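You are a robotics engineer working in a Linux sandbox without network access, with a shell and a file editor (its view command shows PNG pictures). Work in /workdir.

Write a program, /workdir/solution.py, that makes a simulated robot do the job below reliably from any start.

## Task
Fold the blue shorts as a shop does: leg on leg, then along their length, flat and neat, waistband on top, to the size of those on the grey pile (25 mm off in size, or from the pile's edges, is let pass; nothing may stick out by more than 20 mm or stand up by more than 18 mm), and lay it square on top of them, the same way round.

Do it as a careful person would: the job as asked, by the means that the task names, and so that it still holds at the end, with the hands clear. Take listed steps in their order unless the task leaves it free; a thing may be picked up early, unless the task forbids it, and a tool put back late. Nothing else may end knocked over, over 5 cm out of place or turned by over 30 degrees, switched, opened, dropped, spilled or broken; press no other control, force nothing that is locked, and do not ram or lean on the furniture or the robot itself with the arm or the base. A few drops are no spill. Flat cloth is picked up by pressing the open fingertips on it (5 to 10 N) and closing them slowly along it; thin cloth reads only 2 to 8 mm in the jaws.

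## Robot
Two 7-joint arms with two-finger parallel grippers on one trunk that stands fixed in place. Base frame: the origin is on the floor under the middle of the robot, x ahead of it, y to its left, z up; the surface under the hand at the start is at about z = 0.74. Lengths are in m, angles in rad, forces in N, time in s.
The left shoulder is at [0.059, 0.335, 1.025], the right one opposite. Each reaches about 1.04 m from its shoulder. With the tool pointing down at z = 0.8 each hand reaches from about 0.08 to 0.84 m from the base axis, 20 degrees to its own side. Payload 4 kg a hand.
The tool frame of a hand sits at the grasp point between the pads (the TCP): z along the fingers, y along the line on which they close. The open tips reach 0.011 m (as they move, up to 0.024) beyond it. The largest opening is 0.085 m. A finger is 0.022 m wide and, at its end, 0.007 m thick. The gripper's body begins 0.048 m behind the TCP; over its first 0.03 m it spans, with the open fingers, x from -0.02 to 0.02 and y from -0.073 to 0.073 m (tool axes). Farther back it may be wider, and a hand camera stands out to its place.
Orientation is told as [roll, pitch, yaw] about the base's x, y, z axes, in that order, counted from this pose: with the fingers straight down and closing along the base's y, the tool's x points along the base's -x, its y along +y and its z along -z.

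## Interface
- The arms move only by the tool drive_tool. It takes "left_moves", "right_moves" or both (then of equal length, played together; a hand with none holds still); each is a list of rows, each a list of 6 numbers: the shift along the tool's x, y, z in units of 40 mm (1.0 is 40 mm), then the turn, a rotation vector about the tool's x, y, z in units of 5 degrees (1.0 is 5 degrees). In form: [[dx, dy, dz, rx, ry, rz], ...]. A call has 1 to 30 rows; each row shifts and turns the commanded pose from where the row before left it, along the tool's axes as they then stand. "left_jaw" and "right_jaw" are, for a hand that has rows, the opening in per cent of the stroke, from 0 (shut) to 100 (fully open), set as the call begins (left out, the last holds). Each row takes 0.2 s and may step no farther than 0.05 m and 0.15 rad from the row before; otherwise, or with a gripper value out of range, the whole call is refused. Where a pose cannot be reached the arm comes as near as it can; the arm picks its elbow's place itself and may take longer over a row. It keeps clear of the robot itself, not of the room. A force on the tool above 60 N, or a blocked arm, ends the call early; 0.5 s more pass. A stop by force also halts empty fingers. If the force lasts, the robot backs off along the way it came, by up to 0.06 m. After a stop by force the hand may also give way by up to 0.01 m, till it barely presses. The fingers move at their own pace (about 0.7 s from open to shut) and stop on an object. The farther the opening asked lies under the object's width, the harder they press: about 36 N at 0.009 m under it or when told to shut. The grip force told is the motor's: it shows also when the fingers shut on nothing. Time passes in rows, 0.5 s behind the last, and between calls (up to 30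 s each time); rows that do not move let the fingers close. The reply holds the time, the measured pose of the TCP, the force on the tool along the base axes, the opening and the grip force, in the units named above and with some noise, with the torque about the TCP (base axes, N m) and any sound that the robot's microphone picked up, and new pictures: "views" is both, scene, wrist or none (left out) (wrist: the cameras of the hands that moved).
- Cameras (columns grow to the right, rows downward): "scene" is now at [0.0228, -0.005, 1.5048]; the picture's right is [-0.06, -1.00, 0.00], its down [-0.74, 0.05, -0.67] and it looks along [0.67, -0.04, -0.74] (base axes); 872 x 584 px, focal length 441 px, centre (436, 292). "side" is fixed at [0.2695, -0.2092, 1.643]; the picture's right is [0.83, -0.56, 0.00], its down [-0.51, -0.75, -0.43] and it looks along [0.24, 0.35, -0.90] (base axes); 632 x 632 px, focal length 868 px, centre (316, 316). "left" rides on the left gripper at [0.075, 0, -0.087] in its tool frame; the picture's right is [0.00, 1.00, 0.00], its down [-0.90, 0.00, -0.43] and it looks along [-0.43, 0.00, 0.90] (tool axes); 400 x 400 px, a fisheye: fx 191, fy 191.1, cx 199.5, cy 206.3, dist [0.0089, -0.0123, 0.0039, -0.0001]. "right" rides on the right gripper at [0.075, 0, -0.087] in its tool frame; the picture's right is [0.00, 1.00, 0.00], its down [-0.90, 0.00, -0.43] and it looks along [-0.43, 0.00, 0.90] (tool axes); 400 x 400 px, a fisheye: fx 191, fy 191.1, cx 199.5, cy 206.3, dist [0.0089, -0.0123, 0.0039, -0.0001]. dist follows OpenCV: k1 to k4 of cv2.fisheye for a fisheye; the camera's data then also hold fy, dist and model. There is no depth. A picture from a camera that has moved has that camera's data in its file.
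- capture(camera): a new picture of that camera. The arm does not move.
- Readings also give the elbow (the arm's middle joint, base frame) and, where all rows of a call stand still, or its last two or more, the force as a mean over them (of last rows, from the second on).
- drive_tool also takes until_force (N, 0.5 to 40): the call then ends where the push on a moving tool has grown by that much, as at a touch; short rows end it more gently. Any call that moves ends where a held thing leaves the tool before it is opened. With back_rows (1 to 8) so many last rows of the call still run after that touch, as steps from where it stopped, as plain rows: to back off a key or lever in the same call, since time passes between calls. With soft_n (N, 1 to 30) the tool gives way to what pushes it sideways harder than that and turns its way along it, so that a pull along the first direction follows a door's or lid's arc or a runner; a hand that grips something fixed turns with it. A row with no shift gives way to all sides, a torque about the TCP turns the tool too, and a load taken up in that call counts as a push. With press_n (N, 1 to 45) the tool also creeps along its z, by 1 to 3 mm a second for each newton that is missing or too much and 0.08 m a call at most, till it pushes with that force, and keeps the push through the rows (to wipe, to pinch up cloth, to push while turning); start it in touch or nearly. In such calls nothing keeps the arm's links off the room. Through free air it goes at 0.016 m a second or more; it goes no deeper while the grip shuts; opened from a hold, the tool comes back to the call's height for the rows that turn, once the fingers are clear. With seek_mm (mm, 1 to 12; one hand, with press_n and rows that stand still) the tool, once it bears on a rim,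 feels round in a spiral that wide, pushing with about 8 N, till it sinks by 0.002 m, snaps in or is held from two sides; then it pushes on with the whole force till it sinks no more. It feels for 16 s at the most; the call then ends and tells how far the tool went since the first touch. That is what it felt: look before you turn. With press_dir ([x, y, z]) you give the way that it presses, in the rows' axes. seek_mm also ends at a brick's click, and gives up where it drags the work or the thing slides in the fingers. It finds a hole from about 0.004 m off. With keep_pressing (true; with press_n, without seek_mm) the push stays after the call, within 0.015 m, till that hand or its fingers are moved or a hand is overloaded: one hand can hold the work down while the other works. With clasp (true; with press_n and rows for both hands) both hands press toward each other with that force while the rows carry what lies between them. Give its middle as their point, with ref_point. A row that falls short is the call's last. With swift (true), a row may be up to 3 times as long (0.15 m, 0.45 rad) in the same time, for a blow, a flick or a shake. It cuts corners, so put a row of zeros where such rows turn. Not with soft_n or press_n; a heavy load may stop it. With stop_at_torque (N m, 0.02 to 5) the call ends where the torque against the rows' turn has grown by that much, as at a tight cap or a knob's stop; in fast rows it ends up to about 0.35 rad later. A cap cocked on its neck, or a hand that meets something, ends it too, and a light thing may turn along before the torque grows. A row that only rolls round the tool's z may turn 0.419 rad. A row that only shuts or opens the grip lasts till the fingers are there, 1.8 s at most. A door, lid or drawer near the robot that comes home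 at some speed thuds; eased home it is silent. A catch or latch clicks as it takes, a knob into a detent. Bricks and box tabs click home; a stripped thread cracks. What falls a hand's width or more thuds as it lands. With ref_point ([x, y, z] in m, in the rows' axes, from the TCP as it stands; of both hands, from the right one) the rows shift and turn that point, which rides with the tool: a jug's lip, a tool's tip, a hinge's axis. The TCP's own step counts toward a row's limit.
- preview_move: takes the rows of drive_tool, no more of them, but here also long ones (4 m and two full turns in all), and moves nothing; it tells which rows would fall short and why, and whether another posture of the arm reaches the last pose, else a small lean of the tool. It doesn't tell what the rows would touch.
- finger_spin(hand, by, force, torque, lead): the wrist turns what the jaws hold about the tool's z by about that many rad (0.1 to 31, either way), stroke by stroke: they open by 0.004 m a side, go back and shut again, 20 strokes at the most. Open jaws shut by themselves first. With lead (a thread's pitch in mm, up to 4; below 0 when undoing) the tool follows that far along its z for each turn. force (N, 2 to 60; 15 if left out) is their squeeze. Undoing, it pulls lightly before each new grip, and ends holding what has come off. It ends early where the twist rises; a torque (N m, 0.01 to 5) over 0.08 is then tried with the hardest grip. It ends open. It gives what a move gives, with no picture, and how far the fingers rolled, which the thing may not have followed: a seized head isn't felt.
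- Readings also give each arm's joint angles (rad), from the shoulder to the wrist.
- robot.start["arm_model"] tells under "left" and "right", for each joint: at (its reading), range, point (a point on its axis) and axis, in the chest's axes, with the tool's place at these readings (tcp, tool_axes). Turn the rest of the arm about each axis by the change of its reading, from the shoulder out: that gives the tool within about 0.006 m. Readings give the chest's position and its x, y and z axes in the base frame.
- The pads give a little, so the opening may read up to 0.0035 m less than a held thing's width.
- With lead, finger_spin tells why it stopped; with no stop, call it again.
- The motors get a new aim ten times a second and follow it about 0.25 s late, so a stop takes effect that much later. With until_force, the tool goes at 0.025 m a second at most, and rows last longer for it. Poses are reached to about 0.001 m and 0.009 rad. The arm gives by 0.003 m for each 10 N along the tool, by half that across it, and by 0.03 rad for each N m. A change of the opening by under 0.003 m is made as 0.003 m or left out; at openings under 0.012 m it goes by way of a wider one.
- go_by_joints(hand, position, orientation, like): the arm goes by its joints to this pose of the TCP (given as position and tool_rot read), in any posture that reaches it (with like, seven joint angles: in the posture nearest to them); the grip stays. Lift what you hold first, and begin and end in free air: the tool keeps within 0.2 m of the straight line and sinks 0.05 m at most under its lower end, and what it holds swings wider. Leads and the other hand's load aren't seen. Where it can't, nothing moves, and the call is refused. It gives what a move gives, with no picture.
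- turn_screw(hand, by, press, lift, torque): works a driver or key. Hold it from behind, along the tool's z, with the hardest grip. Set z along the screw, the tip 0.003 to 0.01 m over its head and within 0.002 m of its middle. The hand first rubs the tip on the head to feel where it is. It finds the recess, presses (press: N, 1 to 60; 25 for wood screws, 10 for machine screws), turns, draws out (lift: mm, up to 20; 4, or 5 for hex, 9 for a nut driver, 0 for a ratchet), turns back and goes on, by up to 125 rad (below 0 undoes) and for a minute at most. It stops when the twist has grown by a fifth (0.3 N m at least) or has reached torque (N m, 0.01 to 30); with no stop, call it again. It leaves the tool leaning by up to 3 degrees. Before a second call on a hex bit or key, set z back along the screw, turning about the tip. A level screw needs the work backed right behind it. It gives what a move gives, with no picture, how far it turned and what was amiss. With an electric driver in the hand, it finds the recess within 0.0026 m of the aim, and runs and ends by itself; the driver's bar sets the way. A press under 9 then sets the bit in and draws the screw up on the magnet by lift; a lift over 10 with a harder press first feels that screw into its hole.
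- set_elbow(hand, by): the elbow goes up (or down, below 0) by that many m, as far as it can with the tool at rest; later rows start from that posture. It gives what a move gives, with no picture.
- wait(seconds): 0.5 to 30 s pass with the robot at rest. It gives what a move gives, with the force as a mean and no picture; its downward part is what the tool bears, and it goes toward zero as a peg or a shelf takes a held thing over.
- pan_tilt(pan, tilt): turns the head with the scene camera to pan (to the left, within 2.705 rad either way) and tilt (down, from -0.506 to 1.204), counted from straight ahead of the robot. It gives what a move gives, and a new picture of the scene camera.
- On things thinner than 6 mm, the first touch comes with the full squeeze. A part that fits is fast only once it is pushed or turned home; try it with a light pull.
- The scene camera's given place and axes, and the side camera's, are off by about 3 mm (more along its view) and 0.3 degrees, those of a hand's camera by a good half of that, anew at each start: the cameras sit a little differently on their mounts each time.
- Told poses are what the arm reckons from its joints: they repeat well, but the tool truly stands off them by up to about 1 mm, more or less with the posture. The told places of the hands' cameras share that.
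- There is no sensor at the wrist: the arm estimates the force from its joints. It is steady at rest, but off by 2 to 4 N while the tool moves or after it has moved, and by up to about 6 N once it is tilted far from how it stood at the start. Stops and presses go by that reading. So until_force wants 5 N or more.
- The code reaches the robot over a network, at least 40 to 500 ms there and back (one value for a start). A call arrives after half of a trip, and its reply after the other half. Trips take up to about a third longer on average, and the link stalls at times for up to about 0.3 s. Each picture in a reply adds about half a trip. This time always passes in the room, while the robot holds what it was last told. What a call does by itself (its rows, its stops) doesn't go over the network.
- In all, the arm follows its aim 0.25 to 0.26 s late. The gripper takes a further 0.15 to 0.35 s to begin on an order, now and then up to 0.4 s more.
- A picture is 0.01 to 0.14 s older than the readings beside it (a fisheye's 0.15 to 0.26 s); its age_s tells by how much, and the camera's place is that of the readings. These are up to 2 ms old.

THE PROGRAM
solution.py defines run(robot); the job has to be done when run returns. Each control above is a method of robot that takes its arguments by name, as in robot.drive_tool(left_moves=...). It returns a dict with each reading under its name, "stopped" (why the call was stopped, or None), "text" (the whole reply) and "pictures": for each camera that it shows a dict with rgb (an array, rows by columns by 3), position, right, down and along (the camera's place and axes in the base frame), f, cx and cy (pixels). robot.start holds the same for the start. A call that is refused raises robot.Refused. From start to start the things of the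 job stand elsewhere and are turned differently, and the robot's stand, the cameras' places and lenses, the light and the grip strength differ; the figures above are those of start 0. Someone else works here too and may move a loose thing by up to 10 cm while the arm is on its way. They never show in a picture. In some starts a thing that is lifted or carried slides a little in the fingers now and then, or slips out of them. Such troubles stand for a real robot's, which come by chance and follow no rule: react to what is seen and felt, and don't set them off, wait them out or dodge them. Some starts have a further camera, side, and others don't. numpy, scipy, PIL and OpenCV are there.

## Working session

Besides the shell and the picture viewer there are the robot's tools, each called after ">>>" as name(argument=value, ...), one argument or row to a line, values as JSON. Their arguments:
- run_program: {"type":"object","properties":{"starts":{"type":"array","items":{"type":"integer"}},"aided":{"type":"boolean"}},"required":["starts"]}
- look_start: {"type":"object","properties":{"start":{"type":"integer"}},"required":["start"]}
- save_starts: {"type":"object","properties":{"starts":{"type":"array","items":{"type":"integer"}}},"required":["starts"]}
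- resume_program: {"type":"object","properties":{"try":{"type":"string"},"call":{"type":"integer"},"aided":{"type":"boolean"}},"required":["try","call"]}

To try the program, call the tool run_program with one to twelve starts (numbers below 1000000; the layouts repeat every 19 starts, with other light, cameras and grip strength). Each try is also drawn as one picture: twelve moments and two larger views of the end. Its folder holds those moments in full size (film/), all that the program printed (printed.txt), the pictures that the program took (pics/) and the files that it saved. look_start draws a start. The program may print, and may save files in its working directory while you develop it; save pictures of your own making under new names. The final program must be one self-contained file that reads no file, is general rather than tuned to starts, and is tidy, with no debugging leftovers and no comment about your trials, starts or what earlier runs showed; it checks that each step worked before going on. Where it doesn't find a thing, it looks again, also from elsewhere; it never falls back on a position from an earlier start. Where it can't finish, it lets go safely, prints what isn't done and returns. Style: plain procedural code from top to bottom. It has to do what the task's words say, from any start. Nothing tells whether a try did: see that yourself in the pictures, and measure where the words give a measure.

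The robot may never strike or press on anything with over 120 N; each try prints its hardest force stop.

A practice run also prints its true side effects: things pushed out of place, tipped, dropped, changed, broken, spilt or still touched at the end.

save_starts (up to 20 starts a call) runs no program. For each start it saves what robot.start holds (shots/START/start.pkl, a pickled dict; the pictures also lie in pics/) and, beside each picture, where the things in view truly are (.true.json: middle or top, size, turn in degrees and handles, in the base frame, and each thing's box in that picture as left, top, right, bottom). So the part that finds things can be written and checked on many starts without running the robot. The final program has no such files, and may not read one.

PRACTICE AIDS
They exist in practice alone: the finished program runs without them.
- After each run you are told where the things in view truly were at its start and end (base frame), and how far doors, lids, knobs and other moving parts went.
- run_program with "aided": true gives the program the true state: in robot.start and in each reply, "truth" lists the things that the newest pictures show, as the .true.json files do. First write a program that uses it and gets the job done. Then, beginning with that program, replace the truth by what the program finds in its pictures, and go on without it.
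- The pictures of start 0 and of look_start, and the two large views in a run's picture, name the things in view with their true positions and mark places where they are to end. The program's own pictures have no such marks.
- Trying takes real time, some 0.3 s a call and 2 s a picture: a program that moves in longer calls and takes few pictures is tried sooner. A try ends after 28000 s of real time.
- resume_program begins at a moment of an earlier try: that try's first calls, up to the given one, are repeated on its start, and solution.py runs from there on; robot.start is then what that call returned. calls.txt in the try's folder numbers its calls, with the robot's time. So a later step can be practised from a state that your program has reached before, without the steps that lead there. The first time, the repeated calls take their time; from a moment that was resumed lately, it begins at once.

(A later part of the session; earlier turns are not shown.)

```bash
cd /workdir/dev; cat p2.py
```

```text
# ---------------------------------------------------------------- poses of a hand

def leaning(q):
    return Rot.from_rotvec(q[..., [4, 3, 3]] * [1, -1, 0])


def frame(q):
    """The tool's axes, as columns, at the pose or poses q."""
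    return (leaning(q) * Rot.from_rotvec(q[..., 5:] * [0, 0, 1])).as_matrix() @ DOWN


def pose_of(p, R, yaw_near):
    lean = unit(R[..., :2, 2]) * np.arccos(np.clip(-R[..., 2:, 2], -1, 1))
    q = np.concatenate([p + 0 * R[..., 0], lean, 0 * lean[..., :1]], -1)
    q[..., 5] = yaw_near + wrap(angle(leaning(q).inv().apply(R[..., 0])) - yaw_near)
    return q


def measured(h, yaw_near):
    R = Rot.from_euler('xyz', STATE[h + '_tool_rot']).as_matrix() @ np.diag([-1., 1., -1.])
    return pose_of(np.array(STATE[h + '_position']), R, yaw_near)


def overhang(width):
    """How far the fingertips reach beyond the TCP at this opening."""
    return 0.0243 - 0.057 * (1 - np.sqrt(1 - ((width / 2 - 0.0055) / 0.057) ** 2))


def tip(h):
    return AIM[h][:3] + overhang(0.004) * frame(AIM[h])[:, 2]


def at_tip(Q):
    """Poses given for the shut fingertips, as poses of the TCP."""
    Q[:, :3] -= overhang(0.004) * frame(Q)[:, :, 2]
    return Q


def shifted(q, dz, dxy=(0., 0.)):
    return q + np.array([*dxy, dz, 0, 0, 0])


def first_reached(h, Q, stretch=0.70):
    """The first of these poses that the arm reaches with its elbow out and its wrist clear of the body, or None."""
    z = frame(Q)[:, :, 2]
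    wrist = Q[:, :3] - 0.31 * z
    gap = np.linalg.norm(wrist - SHOULDER[h], axis=1, keepdims=True)
    along = (wrist - SHOULDER[h]) / gap
    out = unit(np.cross([0, 0, SIDE[h]], along))
    bend = np.arccos(np.clip((0.3143 ** 2 + gap ** 2 - 0.4208 ** 2) / (2 * 0.3143 * gap), -1, 1))
    forearm = along * np.cos(bend) - (0.66 * SIDE[h] * np.cross(along, out) + 0.75 * out) * np.sin(bend)
    twist = Q[:, 5] - angle(leaning(Q).inv().apply(forearm))
    good = (0.29 < gap[:, 0]) & (gap[:, 0] < stretch) & ((forearm * z).sum(1) > np.cos(1.92)) & (abs(twist) < 2.85)
    good &= ((wrist[:, 0] > 0.24) | (SIDE[h] * wrist[:, 1] > 0.55)) & (np.linalg.norm(wrist - HEAD, axis=1) > 0.28)
    return Q[good.argmax()] if good.any() else None


def nearest_first(a, b, wanted):
    A = np.stack(np.meshgrid(a, b), -1).reshape(-1, 2)
    return A[np.argsort(np.linalg.norm(A - wanted, axis=1))]


def hand_pose(h, p, yaw, lean=(0., 0.)):
    """The pose with the shut fingertips at p whose lean is nearest to the one given, or None."""
    change = nearest_first(np.arange(-33, 57) * 0.03, np.arange(-6, 7) * 0.1, (0, 0))
    lean = lean + turned(change, angle(np.array(p[:2]) - SHOULDER[h][:2]))
    Q = at_tip(np.hstack([np.tile(p, (len(lean), 1)), lean, np.full((len(lean), 1), yaw)]))
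    q = first_reached(h, Q)
    return first_reached(h, Q, 0.722) if q is None else q


def edge_pose(h, p, inward, roll, tilt, width=0.008, give=1.5):
    """A pose across an edge, with the outer fingertip down at p, or None. It leans by roll toward `inward`, and by tilt
    toward the right of that; the roll gives way to the reach by up to `give`, and the tilt if that is not enough."""
    side = np.sign(tilt)
    A = nearest_first(roll + np.arange(-give, give + 0.01, 0.05), 4 * tilt + np.arange(-12, 13) * 0.2, (roll, 4 * tilt)) / [1, 4]
    A = A[(A[:, 0] < 1.6) & (abs(A[:, 1]) < 1.1)]
    R = (Rot.from_euler('z', inward) * Rot.from_euler('YX', -A) * Rot.from_euler('z', -side * np.pi / 2)).as_matrix() @ DOWN
    across = -side * R[:, :, 1]
    tcp = p + across * width / 2 - overhang(width) * R[:, :, 2]
    tcp[:, 2] += np.maximum(0.007 * across[:, 2], -(width + 0.007) * across[:, 2]) + 0.011 * abs(R[:, 2, 0])
    return first_reached(h, pose_of(tcp, R, inward - side * np.pi / 2))


def view_pose(h, p):
    """A pose from which the hand's camera sees the cloth round p."""
    radial = angle(p - SHOULDER[h][:2])
    t = np.array(sorted(np.arange(-0.5, 1.2, 0.05), key=abs))[:, None]
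    Q = np.hstack([np.tile([*p, TABLE_Z], (len(t), 1)), t * heading(radial), radial + 0 * t])
    Q[:, :3] -= frame(Q) @ [0.075, 0, 0.33]
    return first_reached(h, Q)


def pinch_pose(h, p, z, yaw, width):
    """A pose with both open fingertips on the level z around p; the yaw gives way where the reach asks for it."""
    radial = angle(p - SHOULDER[h][:2])
    for k in np.linspace(0, 1, 11):
        y = yaw + (radial - yaw) * k
        t = np.array(sorted(np.arange(-0.6, 0.76 + 0.35 * k, 0.04), key=abs))[:, None]
        back = overhang(width) * np.sin(t) - 0.011 * np.cos(t) * np.clip(t / 0.2, -1, 1)
        height = z + overhang(width) * np.cos(t) + 0.011 * abs(np.sin(t))
        q = first_reached(h, np.hstack([p - back * heading(y), height, t * heading(y), y + 0 * t]))
        if q is not None:
            return q
    say('NO PINCH POSE', h, np.array(p), yaw)
    raise Lost('out of reach')


def closing_along(h, p, direction):
    """The yaw that closes the fingers along this direction, with the hand's camera away from the shoulder."""
    radial = angle(p - SHOULDER[h][:2])
    return radial + wrap(2 * (direction + np.pi / 2 - radial)) / 2


def resting(h):
    return np.array([0.38, SIDE[h] * 0.57, 1.08, 0, 0, 0])


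# ---------------------------------------------------------------- moving

def note(reply):
    STATE.update({k: v for k, v in reply.items() if k != 'pictures'})
    log_reply(reply)
    return reply


def row(a, b):
    A, B = frame(a), frame(b)
    return [float(v) for v in (*(A.T @ (b[:3] - a[:3]) / 0.04), *(Rot.from_matrix(A.T @ B).as_rotvec() / np.radians(5)))]


def drive(robot, poses, **options):
    """One call that takes each hand through its poses, a row each."""
    rows = {h + '_moves': [row(a, b) for a, b in zip([AIM[h]] + qs[:-1], qs)] for h, qs in poses.items()}
    reply = note(robot.drive_tool(**rows, **options))
    STATE['short'] = False
    for h, qs in poses.items():
        now = measured(h, qs[-1][5])
        off = np.linalg.norm(now[:3] - qs[-1][:3]) > 0.01 or np.linalg.norm(row(now, qs[-1])[3:]) > 0.6
        STATE['short'] |= off and 'press_n' not in options
        AIM[h] = now if off or reply['stopped'] or 'press_n' in options else qs[-1].copy()
    log_drive(reply, poses, options)
    return reply


def move(robot, paths, speed=0.24, hold=0, **options):
    """Take the hands through their waypoints together, at one speed or at one for each stretch."""
    if any(q is None for w in paths.values() for q in w):
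        say('NO POSE', *[(h, [q is not None for q in w]) for h, w in paths.items()])
        raise Lost('out of reach')
    paths = {h: np.vstack([AIM[h], *w]) for h, w in paths.items()}
    step = 0.2 * np.asarray(speed)
    if step.max() > 0.049:
        options['swift'] = True
    D = np.array([np.diff(w, axis=0) for w in paths.values()])
    turn = np.linalg.norm(D[..., 3:5], axis=2) + abs(D[..., 5])
    s = np.cumsum([0, *(np.maximum(np.linalg.norm(D[..., :3], axis=2), turn / 3).max(0) / step + 1e-9)])
    at = np.concatenate([np.linspace(0, s[-1], max(1, int(np.ceil(s[-1] - 1e-6))) + 1)[1:], np.full(hold, s[-1])])
    poses = {h: [np.array([np.interp(t, s, w[:, k]) for k in range(6)]) for t in at] for h, w in paths.items()}
    for i in range(0, len(at), 30):
        reply = drive(robot, {h: qs[i:i + 30] for h, qs in poses.items()}, **options)
        if reply['stopped']:
            raise Lost(reply['stopped'])
        if any(is_empty(h) for h in HELD):
            raise Lost('the cloth slipped out')
        if STATE['short']:
            break
    return reply


def path(hands, where, steps):
    return {h: [hand_pose(h, *where(h, s)) for s in steps] for h in hands}


def still(hands, rows=1):
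    return {h: [AIM[h]] * rows for h in hands}


def jaws(hands, width):
    return {h + '_jaw': min(100., width / 0.00085) for h in hands}


def is_empty(h):
    return STATE[h + '_gripper_width'] < 0.0008


def set_posture(robot, h):
    """Bring the arm to rest with its elbow out; from higher up it has more room to swing round."""
    for rise in (0.1, 0.1, -0.2):
        try:
            note(robot.go_by_joints(hand=h, position=[float(v) for v in resting(h)[:3]], orientation=[0., 0., np.pi],
                                    like=[-1.25, 0.62, -1.3, 1.4, 0.6, 1.6, 0.]))
            AIM[h] = measured(h, 0.)
            say('posture', h, AIM[h], STATE[h + '_joint angles'])
            return
        except robot.Refused:
            say('posture refused')
            move(robot, {h: [shifted(AIM[h], rise)]})


def park(robot):
    """Both hands out of the head's view, with their elbows out."""
    away = [h for h in HANDS if np.linalg.norm(AIM[h] - resting(h)) > 0.02]
    if away:
        move(robot, {h: [shifted(AIM[h], 0.05 * (AIM[h][2] < 0.95)), resting(h)] for h in away}, speed=0.45)
    for h in away:
        if STATE['short'] or not -2.1 < STATE[h + '_joint angles'][2] < -0.6:
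            set_posture(robot, h)


def head_view(robot):
    return note(robot.capture(camera='scene'))['pictures']['scene']


def turn_head(robot, pan, tilt=0.85):
    return note(robot.pan_tilt(pan=pan, tilt=tilt))['pictures']['scene']


def look(robot):
    """Where the shorts lie, seen from the head with the hands out of the way."""
    park(robot)
    mask = shorts_mask(head_view(robot))
    for pan in (-0.7, 0.7):
        if area(mask) < 0.02:
            mask = shorts_mask(turn_head(robot, pan))
            turn_head(robot, 0.)
    if area(mask) < 0.02:
        raise Lost('the shorts are not in view')
    return mask


def hand_views(robot, places):
    """Pictures from the hands' cameras, each of its place."""
    return move(robot, {h: [view_pose(h, p)] for h, p in places.items()}, speed=0.45, hold=1, views='wrist')['pictures']


# ---------------------------------------------------------------- handling cloth

def corner_near(mask, p, out, radius=0.07):
    P = GRID[mask]
    if not len(P):
        raise Lost('the shorts are not in view')
    d = np.linalg.norm(P - p, axis=1)
    return extreme(P[d < max(radius, d.min() + 0.03)], out)


def pinch(robot, poses):
    """From above these poses: press the open fingertips on the cloth and shut them along it."""
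    move(robot, {h: [shifted(q, 0.04), shifted(q, 0.012), q] for h, q in poses.items()}, speed=[0.24, 0.2, 0.08])
    drive(robot, still(poses, 2), press_n=7)
    drive(robot, still(poses), press_n=7, **jaws(poses, 0))
    HELD.update(h for h in poses if not is_empty(h))


def hover(robot, poses, width):
    """Go above these poses with the jaws opened so far, and give the pictures of the hands' cameras."""
    above = {h: shifted(q, 0.085) for h, q in poses.items()}
    reply = move(robot, {h: [q] for h, q in above.items()}, speed=0.45, hold=1, views='wrist', **jaws(poses, width))
    if any(np.linalg.norm(AIM[h][:3] - q[:3]) > 0.03 for h, q in above.items()):
        raise Lost('out of reach')
    return reply['pictures']


def pinch_corners(robot, corners, width, inset):
    """corners: for each hand the corner's place, the way it points and the way the fingers are to close.
    A hand that comes up empty tries again, wider open and farther in."""
    def poses(at):
        return {h: pinch_pose(h, p - inset * heading(corners[h][1]), floor(p) + 0.005, closing_along(h, p, corners[h][2]), width)
                for h, p in at.items()}

    for _ in range(3):
        expected = {h: c[0] for h, c in corners.items() if h not in HELD}
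        pictures = hover(robot, poses(expected), width)
        at = {h: corner_near(shorts_mask(pictures[h], floor(p) + 0.006), p, corners[h][1], 0.06) + 0.002 * heading(corners[h][1])
              for h, p in expected.items()}
        say('pinch', *[(h, np.round(corners[h][0], 3).tolist(), np.round(at[h], 3).tolist()) for h in at])
        if any(np.linalg.norm(at[h] - p) > 0.08 for h, p in expected.items()):
            raise Lost('the shorts have been moved')
        pinch(robot, poses(at))
        if HELD.issuperset(corners):
            return
        say('MISS')
        empty = [h for h in at if h not in HELD]
        move(robot, {h: [shifted(AIM[h], 0.03)] for h in empty})
        width, inset = width + 0.01, inset + 0.007
    raise Lost('the fingers shut on nothing')


def sweep_poses(edges, inward, tilt, thick, width, opening):
    """The poses in which the inner fingers pin the layers while the outer ones have swept in from `width` to `opening`."""
    roll = min(thick / (opening + 0.007), 0.45)
    ahead = np.array([*heading(inward), 0]) * (0.85 * (width - opening) - 0.007)
    poses = {h: edge_pose(h, p + ahead, inward, roll, tilt[h], opening, give=0.1) for h, p in edges.items()}
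    if any(q is None for q in poses.values()):
        say('NO SWEEP POSE', edges, inward, roll, tilt)
        raise Lost('out of reach')
    return poses


def sweep_shut(robot, edges, inward, tilt, thick, width):
    """From above these edges: grip all their layers."""
    move(robot, {h: [shifted(q, 0.015), shifted(q, 0.002)] for h, q in sweep_poses(edges, inward, tilt, thick, width, width).items()}, speed=[0.2, 0.08])
    drive(robot, still(edges, 2), press_n=6)
    for opening in np.linspace(width, 0, 5)[1:]:
        poses = sweep_poses(edges, inward, tilt, thick, width, max(opening, 1.5 * thick))
        drive(robot, {h: list(np.linspace(AIM[h], q, 4)[1:]) for h, q in poses.items()}, press_n=6, **jaws(edges, opening))
    HELD.update(edges)
    if any(STATE[h + '_gripper_width'] < 0.0055 for h in edges):
        raise Lost('the fingers did not catch all layers')


def edge_at(mask, pose, x, y):
    P = local(GRID[mask], pose)
    P = P[(abs(P[:, 1] - y) < 0.014) & (abs(P[:, 0] - x) < 0.08)]
    if len(P) < 50 or abs(P[:, 0].min() - x) > 0.04:
        raise Lost('the shorts have been moved')
    return np.percentile(P[:, 0], 0.5)


def grip_edge(robot, pose, x, lanes, tilt, thick, width):
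    """Grip the near edge, at about x in the frame `pose`, with each hand in its lane. Gives its x in each lane."""
    def edges(at):
        return {h: np.array([*placed([at[h], y], pose), floor(placed([at[h] - 0.03, y], pose))]) for h, y in lanes.items()}

    pictures = hover(robot, sweep_poses(edges({h: x for h in lanes}), pose[2], tilt, thick, width, width), width)
    at = {h: edge_at(shorts_mask(pictures[h], TABLE_Z + thick), pose, x, y) for h, y in lanes.items()}
    sweep_shut(robot, edges(at), pose[2], tilt, thick, width)
    say('edge', x, at, lanes)
    return at


def let_go(robot, hands, width=0.04, brush=None):
    """Open and rise; with brush, first draw each hand that way, so that it lays the pinched bit down."""
    hands = list(hands)
    HELD.difference_update(hands)
    drive(robot, still(hands), **jaws(hands, width))
    ways = {}
    for h in hands:
        slide = np.array([*heading(brush[h]), 0]) * 0.05 if brush else np.zeros(3)
        back = -0.04 * frame(AIM[h])[:, 2]
        ways[h] = [hand_pose(h, tip(h) + d, AIM[h][5], AIM[h][3:5]) for d in (slide, slide + back, slide + back + [0, 0, 0.05])]
        ways[h] = [shifted(AIM[h], 0.04 * i) if q is None else q for i, q in enumerate(ways[h])]
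    move(robot, ways, speed=[0.1, 0.24, 0.24])


def tension():
    return (np.array(STATE['right_force']) - STATE['left_force']) @ unit(tip('left') - tip('right')) / 2


def shake_out(robot):
    """Flick what hangs from both hands up and down. Arms at full stretch cannot follow a flick, so they are drawn in for it."""
    hung = dict(AIM)
    drawn_in = {h: shifted(q, 0., on_table(-0.15, 0.)) for h, q in hung.items()}
    move(robot, {h: [q] for h, q in drawn_in.items()})
    for _ in range(3):
        move(robot, {h: [shifted(q, 0.12), q] for h, q in drawn_in.items()}, speed=0.62)
    move(robot, {h: [q] for h, q in hung.items()}, hold=3)


def hang_and_lay(robot, ends, trail, height, travel, yaws, low, widest=0, shake=False, swing=False):
    """Lift the cloth till it hangs, then sink toward `ends` so that it lies down behind the hands in the direction `trail`.
    Two hands draw it taut first, up to `widest`. A swing throws its lower edge out before it touches."""
    hands, ends = list(ends), dict(ends)
    start, yaw0 = {h: tip(h) for h in hands}, {h: AIM[h][5] for h in hands}
    yaw1 = {h: (yaw0[h] + yaws[h]) / 2 for h in hands}
    high = TABLE_Z + height

    def hanging(h, back=0.):
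        return np.array([*(ends[h] + (travel - back) * heading(trail)), high]), yaw1[h]

    def rising(h, s):
        return start[h] + (hanging(h)[0] - start[h]) * [s ** 1.5, s ** 1.5, min(1, 1.15 * s)], yaw0[h] + (yaw1[h] - yaw0[h]) * s

    def sinking(h, s):
        bottom = floor(ends[h]) + low
        return [*(ends[h] + travel * (1 - s) * heading(trail)), bottom + (high - bottom) * (1 - s) ** 1.35], yaw1[h] + (yaws[h] - yaw1[h]) * s

    while travel > 0.55 * height and any(np.linalg.norm(hanging(h)[0] - SHOULDER[h]) > 1.012 for h in hands):
        travel -= 0.005
    move(robot, path(hands, rising, np.linspace(0.05, 1, 9)), speed=[0.12, 0.24] + [0.33] * 7, hold=2, **V.get('hangview', {}))
    say('HANG', high, travel)
    while widest and tension() < 4 and np.linalg.norm(ends['left'] - ends['right']) < widest - 0.005:
        d = ends['left'] - ends['right']
        ends = {h: ends[h] + SIDE[h] * unit(d) * min(0.03, widest - np.linalg.norm(d)) / 2 for h in hands}
        move(robot, path(hands, hanging, [0.]), hold=2)
    if shake:
        shake_out(robot)
    down = path(hands, sinking, np.linspace(0.1, 1, 10))
    if swing:
        to_and_fro = path(hands, hanging, [0.11, 0.22, 0.11, 0.])
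        move(robot, {h: to_and_fro[h] + down[h] for h in hands}, speed=[0.37] * 2 + [0.45] * 2 + [0.55] * 5 + [0.4, 0.3, 0.24, 0.24, 0.15])
    else:
        move(robot, down, speed=[0.24] * 9 + [0.15])


def put_down(robot):
    """Bring whatever is still held down to the table, and let go."""
    note(robot.wait(seconds=1.))
    HELD.difference_update([h for h in HANDS if is_empty(h)])
    if HELD and max(AIM[h][2] for h in HELD) > TABLE_Z + 0.12:
        try:
            for h in set(HANDS) - HELD:
                move(robot, {h: [shifted(AIM[h], 0.05), resting(h)]}, speed=0.45)
            shift = on_table(ROOM['lane'], ROOM['middle']) - np.mean([tip(h)[:2] for h in HELD], axis=0)
            move(robot, {h: [hand_pose(h, [*(tip(h)[:2] + shift * k), z], AIM[h][5]) for k, z in ((0.5, tip(h)[2]), (1, TABLE_Z + 0.07))] for h in HELD})
        except (Lost, robot.Refused) as why:
            print('Putting down early:', why)
    let_go(robot, HANDS)


def push_pile(robot, goal):
    """Slide the pile sideways to the pose `goal`, with the right hand's open fingers low against its edge."""
    pile = ROOM['pile']
    leftward = local(goal[:2], pile)[1] > 0
    spot, inward, lean = ((-0.012, -0.148), 1.475, 0.15) if leftward else ((0.02, 0.155), -np.pi / 2, 0.55)

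    def pushing(at, gap, z):
        way = heading(at[2] + inward)
        q = hand_pose('right', [*(placed(spot, at) - (0.011 + gap) * way), TABLE_Z + z], at[2] + inward - np.pi * leftward, lean * way)
        if q is not None:
            R = frame(q)
            q[:3] += (overhang(0.004) - overhang(0.085)) * R[:, 2] + [0, 0, 0.05 * abs(R[2, 1]) + 0.011 * abs(R[2, 0])]
        return q

    along = [pushing(on_arc(pile, goal, s), 0., 0.004) for s in np.linspace(0, 1, 7)]
    move(robot, {'right': [pushing(pile, 0.035, 0.13)]}, speed=0.45, **jaws(['right'], 0.085))
    move(robot, {'right': [pushing(pile, 0.035, 0.03), pushing(pile, 0.03, 0.004)] + along}, speed=[0.2, 0.1] + [0.07] * 7, hold=1)
    ROOM['pile'] = goal
    move(robot, {'right': [pushing(goal, 0.035, 0.01), pushing(goal, 0.045, 0.13)]}, speed=[0.12, 0.24])
```

```bash
cd /workdir/dev; sed -n 1,420p p3.py
```

```text
# ---------------------------------------------------------------- spreading the shorts out

def survey(robot):
    """Find the table and the pile, and share out the room between the pile and the table's left edge."""
    for h in HANDS:
        AIM[h] = measured(h, -SIDE[h] * (STATE[h + '_joint angles'][6] + 0.6))
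        set_posture(robot, h)
    aside, ahead = turn_head(robot, -0.6), turn_head(robot, 0.)
    ROOM.update(find_table(ahead, GRID[look(robot)].mean(0)))
    sightings = [find_pile(aside), find_pile(ahead)]
    for pan, tilt in ((-0.3, 0.7), (-1., 0.9), (0.5, 0.85)):
        if max(clear for _, clear in sightings) < 0.04:
            sightings.append(find_pile(turn_head(robot, pan, tilt)))
            turn_head(robot, 0.)
    ROOM['pile'], clear = max(sightings, key=lambda s: s[1])
    if clear < 0.025:
        raise Lost('the grey pile was not found')
    ROOM['edge'] = turned(placed(FOLDED, ROOM['pile']), -ROOM['turn'])[:, 1].max()
    ROOM['waist'] = max(ROOM['near'] + 0.02, 0.385)
    ROOM['middle'] = min(max(ROOM['edge'] + 0.36, 0.09 + 0.8 * (ROOM['waist'] - 0.385)), max(ROOM['left'] - 0.32, (ROOM['edge'] + ROOM['left']) / 2))
    ROOM['lane'] = max(ROOM['near'] + 0.18, 0.48)
    say('SETUP', V, ROOM)
    if np.linalg.norm(on_table(ROOM['waist'] + 0.45, ROOM['middle'] - 0.3) - SHOULDER['left'][:2]) > 1.08:
        raise Hopeless('both hands do not reach enough of the table')


def draw_out(robot, mask):
    """Hang the shorts by one point and draw them out: what trails last is a corner. End with a far-apart pair in the hands."""
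    P = GRID[mask]
    U = turned(P, -ROOM['turn'])
    P = P[(U[:, 0] > ROOM['near'] + 0.01) & (U[:, 1] < ROOM['left'] - 0.02)]
    if len(P) < 200:
        raise Lost('the shorts are off the table')
    distance = np.linalg.norm(P - SHOULDER['left'][:2], axis=1)
    if np.median(distance) > 0.92 and P[:, 1].mean() < -0.1:
        corner = extreme(P, ROOM['turn'] + 2.2)
        pinch_corners(robot, {'right': (corner, outward(P, corner), outward(P, corner))}, 0.045, 0.024)
        move(robot, {'right': [hand_pose('right', tip('right') + [0, 0, 0.3], AIM['right'][5])]})
        raise Lost('the shorts lie too far to the right')
    near = P[distance < max(0.92, distance.min() + 0.02)]
    corner = near[np.argmax(np.linalg.norm(near - P.mean(0) + 0.03 * heading(ROOM['turn'] + np.pi + 2.4 * COUNT['draws']), axis=1))]
    COUNT['draws'] += 1
    out = outward(P, corner)
    trail = ROOM['turn'] - np.pi / 2
    end = on_table(ROOM['lane'], min(max(ROOM['edge'] + 0.06, -0.3) + 0.7, ROOM['left'] - 0.06))
    for i in range(4):
        pinch_corners(robot, {'left': (corner, out, out + np.pi / 2)}, 0.045, 0.018 if i else 0.024)
        hang_and_lay(robot, {'left': end}, trail, 0.72, 0.7, {'left': angle(end - SHOULDER['left'][:2]) - 0.3}, 0.2)
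        P = GRID[shorts_mask(head_view(robot))]
        corner = extreme(P, trail)
        out = outward(P, corner)
        length = np.linalg.norm(corner - tip('left')[:2])
        say('tip', corner, length)
        if length > (0.55, 0.48, 0.45, 0)[i]:
            break
        move(robot, {'left': [hand_pose('left', [*(end + 0.17 * heading(trail)), TABLE_Z + 0.06], AIM['left'][5])]}, speed=0.4)
        let_go(robot, ['left'])
    pinch_corners(robot, {'right': (corner, out, out + np.pi / 2)}, 0.045, 0.018)


def far_tip_and_end(mask):
    """The shorts lie as a triangle: its far tip and the end farther from it are the two hems."""
    P = GRID[mask]
    far = extreme(P, ROOM['turn'])
    return [far, max((extreme(P, ROOM['turn'] + a) for a in (2., -2.)), key=lambda p: np.linalg.norm(far - p))]


def waist_corners(mask, pose):
    return {side: corner_near(mask, placed(SEAM[0] * [1, side], pose), pose[2] + side * 0.75 * np.pi) for side in (1, -1)}


def take_tips(robot, mask, tips):
    P = GRID[mask]
    tips = sorted(tips, key=lambda p: -turned(p, -ROOM['turn'])[1])
    pinch_corners(robot, {h: (p, outward(P, p), outward(P, p)) for h, p in zip(HANDS, tips)}, 0.045, 0.017)


def lay_wide(robot, shake=False):
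    """Stretch what the hands hold and lay it out toward the robot."""
    d = tip('left') - tip('right')
    span = min(np.linalg.norm(d), 0.53)
    turn = wrap(ROOM['turn'] + np.pi / 2 - angle(d))
    ends = {h: on_table(max(ROOM['near'] + 0.03, 0.37), min(ROOM['middle'], 0.38) + SIDE[h] * span / 2) for h in HANDS}
    hang_and_lay(robot, ends, ROOM['turn'], 0.5, 0.55, {h: AIM[h][5] + turn for h in HANDS}, 0.025, widest=0.565, shake=shake)
    let_go(robot, HANDS)


def lay_flat(robot, mask, pose):
    """The waistband lies on the far side: take it by its ends and lay the shorts flat, with it toward the robot."""
    corners = waist_corners(mask, pose)
    out = {h: pose[2] - SIDE[h] * 0.75 * np.pi for h in HANDS}
    pinch_corners(robot, {h: (corners[-SIDE[h]], out[h], out[h]) for h in HANDS}, 0.04, 0.006)
    yaws = {h: AIM[h][5] + wrap(ROOM['turn'] + np.pi - pose[2]) - SIDE[h] * np.pi / 2 for h in HANDS}
    span = min(0.31, np.linalg.norm(tip('left') - tip('right')) - 0.02)
    ends = {h: on_table(ROOM['waist'] + 0.024, min(ROOM['middle'], 0.33) + SIDE[h] * span / 2) for h in HANDS}
    hang_and_lay(robot, ends, ROOM['turn'], 0.52, 0.57, yaws, 0.02, widest=0.32, swing=True)
    let_go(robot, HANDS, brush={h: ROOM['turn'] + SIDE[h] * 2.1 for h in HANDS})


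def leg_is_flat(mask, pose, side, slack):
    """Whether this leg lies at full width, with no corner tucked under. The left one is picked up by its corner, and must be the neater."""
    P = local(GRID[mask], pose) * [1, side]
    P = P[P[:, 1] > 0]
    if not len(P):
        return False
    outer, inner = extreme(P, 0.85), extreme(P, -0.7)
    say('leg', side, outer, inner, filled(P, outer), filled(P, inner))
    return (filled(P, outer) < 0.425 - 0.02 * side + 1.5 * slack and filled(P, inner) < 0.44 + 1.5 * slack
            and outer[1] - inner[1] > 0.215 - 0.7 * slack and min(outer[0], inner[0]) > 0.43 + 0.005 * side - slack)


def lies_flat(mask, pose, slack):
    return area(mask) > 0.2 and all([leg_is_flat(mask, pose, side, slack) for side in (1, -1)])


def spread(robot):
    """Work the shorts from a heap to lying flat. Each time they have to be laid again, a little more is let pass."""
    last, failures = None, 0
    while STATE['t'] < TIME_LIMIT and failures < 12:
        mask = look(robot)
        pose, contrast = max((fit(mask, HIPS, ROOM['turn'] + a, 35, 0.02) for a in (0, np.pi)), key=lambda f: f[1].mean())
        facing = np.cos(pose[2] - ROOM['turn'])
        hips = failures < 2 and contrast.mean() > max(0.6, 1.2 - 4 * area(mask))
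        slack = np.clip(0.006 * (COUNT['lays'] - 1), 0, 0.035)
        tucked = max(filled(GRID[mask], p) for p in waist_corners(mask, pose).values()) > 0.43 + 2 * slack
        say('STATE', int(last == 'drawn'), COUNT['lays'], area(mask), pose, contrast.mean(), max(filled(GRID[mask], p) for p in waist_corners(mask, pose).values()))
        if facing > 0.96 and contrast.mean() > 0.955 and not tucked and lies_flat(mask, pose, slack):
            return
        try:
            if hips and facing < 0 and not tucked:
                last = 'waistband'
                lay_flat(robot, mask, pose)
                COUNT['lays'] += 1
            elif hips and last != 'shaken':
                last = 'shaken' if tucked and facing < 0 else 'hems'
                take_tips(robot, mask, [extreme(GRID[mask], pose[2] + a) for a in (0.85, -0.85)])
                lay_wide(robot, shake=last == 'shaken')
                COUNT['lays'] += last == 'shaken'
            elif last in ('drawn', 'hems') and area(mask) > 0.118:
                last = 'triangle'
                take_tips(robot, mask, far_tip_and_end(mask))
                lay_wide(robot)
            else:
                last = 'drawn'
                draw_out(robot, mask)
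                lay_wide(robot)
            failures = 0
        except (Lost, robot.Refused) as why:
            say('LOST', str(why))
            last, failures = None, failures + 1
            put_down(robot)
    raise Hopeless('the shorts would not lie flat')


# ---------------------------------------------------------------- folding

def fold_legs(robot):
    """Lay the left leg on the right: the left hand carries the hem's corner, the right hand the waistband's.
    Only the very corners are pinched, and the seam between them is kept taut all the way, or it would flop over."""
    mask = look(robot)
    pose, _ = fit(mask, HIPS, ROOM['turn'], 20, 0.02)
    if not lies_flat(mask, pose, 0.04):
        raise Spoiled('the shorts do not lie flat')
    out, corner = {'left': 0.9, 'right': 0.75 * np.pi}, {'left': SEAM[-1], 'right': SEAM[0]}
    at = {(h, s): corner_near(mask, placed(corner[h] * [1, s], pose), pose[2] + s * out[h]) for h in HANDS for s in (1, -1)}
    pinch_corners(robot, {h: (at[h, 1], pose[2] + out[h], pose[2] + out[h]) for h in HANDS}, 0.026, 0.005)
    start, yaw = {h: tip(h) for h in HANDS}, {h: AIM[h][5] for h in HANDS}
    waist = local(at['right', -1], pose) + [0.005, 0.008]
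    seam = np.linalg.norm(start['left'] - start['right']) - 0.002
    lean = AIM['right'][3:5].copy()

    def bow(h, s):
        radius = (ends[h] - start[h][:2]) / 2
        z = start[h][2] + (floor(ends[h]) + low[h] - start[h][2]) * s ** 0.3 + 0.75 * np.linalg.norm(radius) * np.sin(np.pi * s)
        return np.array([*(start[h][:2] + radius * (1 - np.cos(np.pi * s))), z])

    def arc(h, s):
        p, spin = bow('right', s), yaw[h] - 2 * (yaw[h] - pose[2]) * s
        if h == 'left':
            return p + unit(bow(h, s) - p) * (seam + 0.006 * np.sin(np.pi * s)), spin
        return p, spin, lean * (1 - s) + 0.6 * s * heading(pose[2] + np.pi / 2)

    # Near the end of its reach the left hand lies nearly level, and has to stay higher.
    for hem in np.arange(min(local(at['left', -1], pose)[1], -0.3), -0.2, 0.005):
        ends = {'right': placed(waist, pose), 'left': placed([waist[0] + np.sqrt(seam ** 2 - (hem - waist[1]) ** 2), hem], pose)}
        low = {'right': 0.018, 'left': np.interp(np.linalg.norm(ends['left'] - SHOULDER['left'][:2]), [0.975, 1.01], [0.018, 0.048])}
        if all(hand_pose('left', *arc('left', s)) is not None for s in (0.85, 0.93, 1)):
            break
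    say('hem', hem, low['left'], hand_pose('left', *arc('left', 1)))
    move(robot, path(HANDS, arc, np.linspace(0.06, 1, 14)), speed=[0.15] + [0.24] * 11 + [0.15, 0.1])
    let_go(robot, HANDS, 0.022)


def fold_length(robot):
    """Lay the waistband over the legs, square to the first fold, as far as makes the pile's length."""
    mask = look(robot)
    pose, contrast = fit(mask, HALF, ROOM['turn'], 20, 0.02)
    P = local(GRID[mask], pose)
    say('HALF', pose, contrast.mean(), area(mask), bounds(P))
    leg_is_flat(mask, pose, -1, 0)
    if contrast.mean() < 0.7 or not 0.095 < area(mask) < 0.13:
        raise Spoiled('the legs do not lie on each other')
    xs = np.arange(0.03, 0.24, 0.02)
    slope, offset = np.polyfit(xs, [P[abs(P[:, 0] - x) < 0.01][:, 1].max() for x in xs], 1)
    width = (offset + slope * P[:, 0] - P[:, 1]).max()
    say('width', width, slope)
    if (area(mask) < 0.1075 or width < 0.28) and STATE['t'] < LAST_RESTART:
        raise Spoiled('the side seam has flopped over')
    # Aiming the waistband a little to the left makes up for the width that the first fold has taken.
    pose[2] += slope + 0.016 + np.clip(2.5 * (0.307 - width), -0.016, 0.025)
    P = local(GRID[mask], pose)
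    right, left = bounds(P[P[:, 0] < 0.04])[:, 1]
    lanes = {'left': left - 0.018, 'right': min(left - 0.144, right + 0.035)}
    tilt = {h: SIDE[h] * 0.55 for h in HANDS}
    at = grip_edge(robot, pose, 0., lanes, tilt, 0.005, 0.065)
    start = {h: local(tip(h)[:2], pose)[0] for h in HANDS}
    spine = np.mean(list(at.values())) + 0.263

    def carried(h, x, z, y=0.):
        return edge_pose(h, [*placed([x, lanes[h] + y], pose), TABLE_Z + z], pose[2], -0.3, tilt[h])

    # Where the far end is out of reach, a higher lift first draws the legs nearer.
    drawn = 0.
    while drawn < 0.15 and any(carried(h, 2 * spine - start[h] + 0.02 - drawn, 0.022) is None for h in HANDS):
        drawn += 0.01
    say('drawn', drawn, pose[2])
    ways = {}
    for h in HANDS:
        radius = spine - start[h]
        angles = np.linspace(np.arccos(min(1 - (drawn + 0.09) / radius, 0.6)), np.pi, 10)
        ways[h] = [carried(h, start[h] + 0.03, 0.06 + 1.6 * drawn, -min(drawn, 0.06))]
        ways[h] += [carried(h, spine - drawn - radius * np.cos(a), 0.022 + 0.62 * radius * np.sin(a)) for a in angles]
    move(robot, ways, speed=[0.15] + [0.2] * 9 + [0.1])
    let_go(robot, HANDS, 0.035, brush={h: pose[2] for h in HANDS})


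# ---------------------------------------------------------------- onto the pile

def laying(h, pile, lane, first, last, s):
    """A hand on its way down, from x = first to x = last in the pile's frame, with the shorts hanging by their fold."""
    z = PILE_Z + 0.012 + (HANG - 0.012) * (1 - s) ** 1.35
    q = edge_pose(h, [*placed([first + (last - first) * s, lane], pile), z], pile[2], 0.9 * s, FOLD_TILT[h])
    # A hand that cannot lean so far stays higher, or its upper finger would drag the shorts along as it leaves.
    return None if q is None else shifted(q, 0.027 * max(0., np.sin(0.85 * s) - abs(frame(q)[2, 1])))


def can_lay(pile, first, lanes):
    return all(laying(h, pile, lanes[h], first, -0.1, s) is not None for h in HANDS for s in (0, 0.5, 1))


def locate_pile(robot):
    """Measure the pile from close by; where it does not show, look for it with the head first."""
    for pan in (None, -0.6, 0.):
        if pan is not None:
            park(robot)
            pose, clear = find_pile(turn_head(robot, pan))
            turn_head(robot, 0.)
            if clear < 0.025:
                continue
            ROOM['pile'] = pose
        pose, clear = find_pile(hand_views(robot, {'right': ROOM['pile'][:2]})['right'])
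        if clear > 0.05:
            ROOM['pile'] = pose
            return pose
    raise Lost('the grey pile was not found')


def bring_pile_near(robot):
    """Where the left hand cannot get beyond the pile, slide the pile nearer for the time being."""
    lanes = {'left': 0.112, 'right': -0.09}
    for _ in range(3):
        pile = locate_pile(robot)
        if can_lay(pile, 0.18, lanes):
            return
        goals = [np.array([*placed(0.3 * (heading(a) - [1, 0]), pile), pile[2] + a]) for a in np.arange(0, 0.9, 0.03)]
        goal = next((g for short, g in zip(goals, goals[3:]) if can_lay(short, 0.19, lanes)), None)
        say('PUSH', pile, goal)
        if goal is None:
            break
        ROOM.setdefault('home', pile)
        push_pile(robot, goal)
    raise Lost('the pile is out of reach')


def lay_on_pile(robot):
    """Lift the folded shorts by their fold, and lay them on the pile as they hang from it."""
    mask = look(robot)
    if not 0.05 < area(mask) < 0.1:
        raise Spoiled('the shorts are not folded')
    mask = shorts_mask(hand_views(robot, {'left': GRID[mask].mean(0)})['left'], TABLE_Z + 0.012)
    pose, contrast = fit(mask, FOLDED, ROOM['turn'], 25)
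    low, high = bounds(local(GRID[mask], pose))
    pose[:2] = placed((low + high) / 2, pose)
    P, spine = local(GRID[mask], pose), (low[0] - high[0]) / 2
    say('FOLDED', pose, contrast.mean(), area(mask), high - low)
    if contrast.mean() < 0.65 or abs(high - low - SIZE).max() > (0.022 if STATE['t'] < LAST_RESTART else 0.03):
        raise Spoiled('the shorts are not folded neatly')
    bring_pile_near(robot)
    pile = ROOM['pile']
    right, left = bounds(P[P[:, 0] < spine + 0.035])[:, 1]
    lanes = {'left': left - 0.04, 'right': right + 0.038}
    first = next((x for x in (0.19, 0.18, 0.17) if can_lay(pile, x, lanes)), 0.16)
    say('GOAL', pile, first)
    at = grip_edge(robot, pose, spine, lanes, FOLD_TILT, 0.012, 0.06)
    start = {h: tip(h)[:2] for h in HANDS}
    last = {h: spine + local(start[h], pose)[0] - at[h] - 0.005 for h in HANDS}

    def rising(h, s):
        p = [*(start[h] + 0.1 * s ** 1.5 * heading(pose[2])), TABLE_Z + (PILE_Z + HANG - TABLE_Z) * s]
        return edge_pose(h, p, pose[2], 0.45 * (1 - s), FOLD_TILT[h])

    def carrying(h, s):
        a, b = start[h] + 0.1 * heading(pose[2]), placed([first, lanes[h]], pile)
        return edge_pose(h, [*(a + (b - a) * s), PILE_Z + HANG], pose[2] + wrap(pile[2] - pose[2]) * s, 0., FOLD_TILT[h])

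    steps = np.linspace(0.1, 1, 10)
    move(robot, {h: [rising(h, s) for s in steps] for h in HANDS}, speed=[0.1] + [0.2] * 9)
    move(robot, {h: [carrying(h, s) for s in steps] for h in HANDS}, speed=[0.15] + [0.24] * 8 + [0.12], hold=2)
    move(robot, {h: [laying(h, pile, lanes[h], first, last[h], s) for s in steps] for h in HANDS}, speed=[0.18] * 9 + [0.1])
    let_go(robot, HANDS, 0.03, brush={h: pile[2] + np.pi for h in HANDS})


def top_view(robot):
    """The shorts on the pile, seen from close by: their mask, their pose and how well they fill the pile's outline."""
    park(robot)
    head_view(robot)
    mask = shorts_mask(hand_views(robot, {'right': ROOM['pile'][:2]})['right'], PILE_Z + 0.012)
    pose, contrast = fit(mask, FOLDED, ROOM['pile'][2], 25)
    return mask, pose, contrast.mean()


def inspect(robot):
    """Check the size, the place and the outline of the shorts on the pile."""
    mask, pose, contrast = top_view(robot)
    if area(mask) < 0.055:
        raise Spoiled('the shorts do not cover the pile')
    low, high = bounds(local(GRID[mask], ROOM['pile']))
    off = np.array([low + SIZE / 2, high - SIZE / 2])
    say('RESULT', local(pose[:2], ROOM['pile']), pose[2] - ROOM['pile'][2], contrast, area(mask), off)
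    if contrast < 0.72 or abs(pose[2] - ROOM['pile'][2]) > 0.11 or abs(off).max() > 0.021 or abs(high - low - SIZE).max() > 0.023:
        raise Spoiled('the shorts do not lie square on the pile')


def put_pile_back(robot):
    """Slide the pile back to where it stood, if it was moved."""
    for _ in range(3):
        if 'home' not in ROOM:
            return
        park(robot)
        push_pile(robot, ROOM['home'])
        mask, pose, contrast = top_view(robot)
        if contrast > 0.7:
            ROOM['pile'] = pose
        elif area(mask & (np.linalg.norm(GRID - ROOM['pile'][:2], axis=2) < 0.2)) < 0.01:
            locate_pile(robot)
        say('BACK', local(ROOM['pile'][:2], ROOM['home']), ROOM['pile'][2] - ROOM['home'][2], contrast, area(mask), np.ptp(bounds(local(GRID[mask], pose)), axis=0))
        if abs(local(ROOM['pile'][:2], ROOM['home'])[1]) < 0.025:
            del ROOM['home']
    if 'home' in ROOM:
        raise Lost('the pile is not back in its place')


def attempt(step, robot):
    """Run a step; gives what went wrong in it, or None."""
    try:
        step(robot)
    except (Lost, robot.Refused) as why:
        say('LOST', step.__name__, repr(why))
        return why


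def run(robot):
    note(robot.start)
    steps = [survey, put_pile_back, spread, fold_legs, fold_length, lay_on_pile, inspect, put_pile_back, park]
    done = failures = restarts = 0
    while done < len(steps):
        why = attempt(steps[done], robot)
        if why is None:
            done, failures = done + 1, 0
            continue
        attempt(put_down, robot)
        failures += 1
        if failures < 4 and not isinstance(why, (Spoiled, Hopeless)):
            continue
        if isinstance(why, Hopeless) or not 2 < done < 7 or restarts > 7 or STATE['t'] > LAST_RESTART:
            attempt(put_pile_back, robot)
            attempt(park, robot)
            print(f"Not done, from the step '{steps[done].__name__}' on: {why}.")
            say('END')
            return
        done, failures, restarts = 1, 0, restarts + 1
    print('The shorts lie folded on the pile.')
```

```bash
cd /workdir/dev; sed -n '421,$p' p3.py
```

```text
(no output)
```

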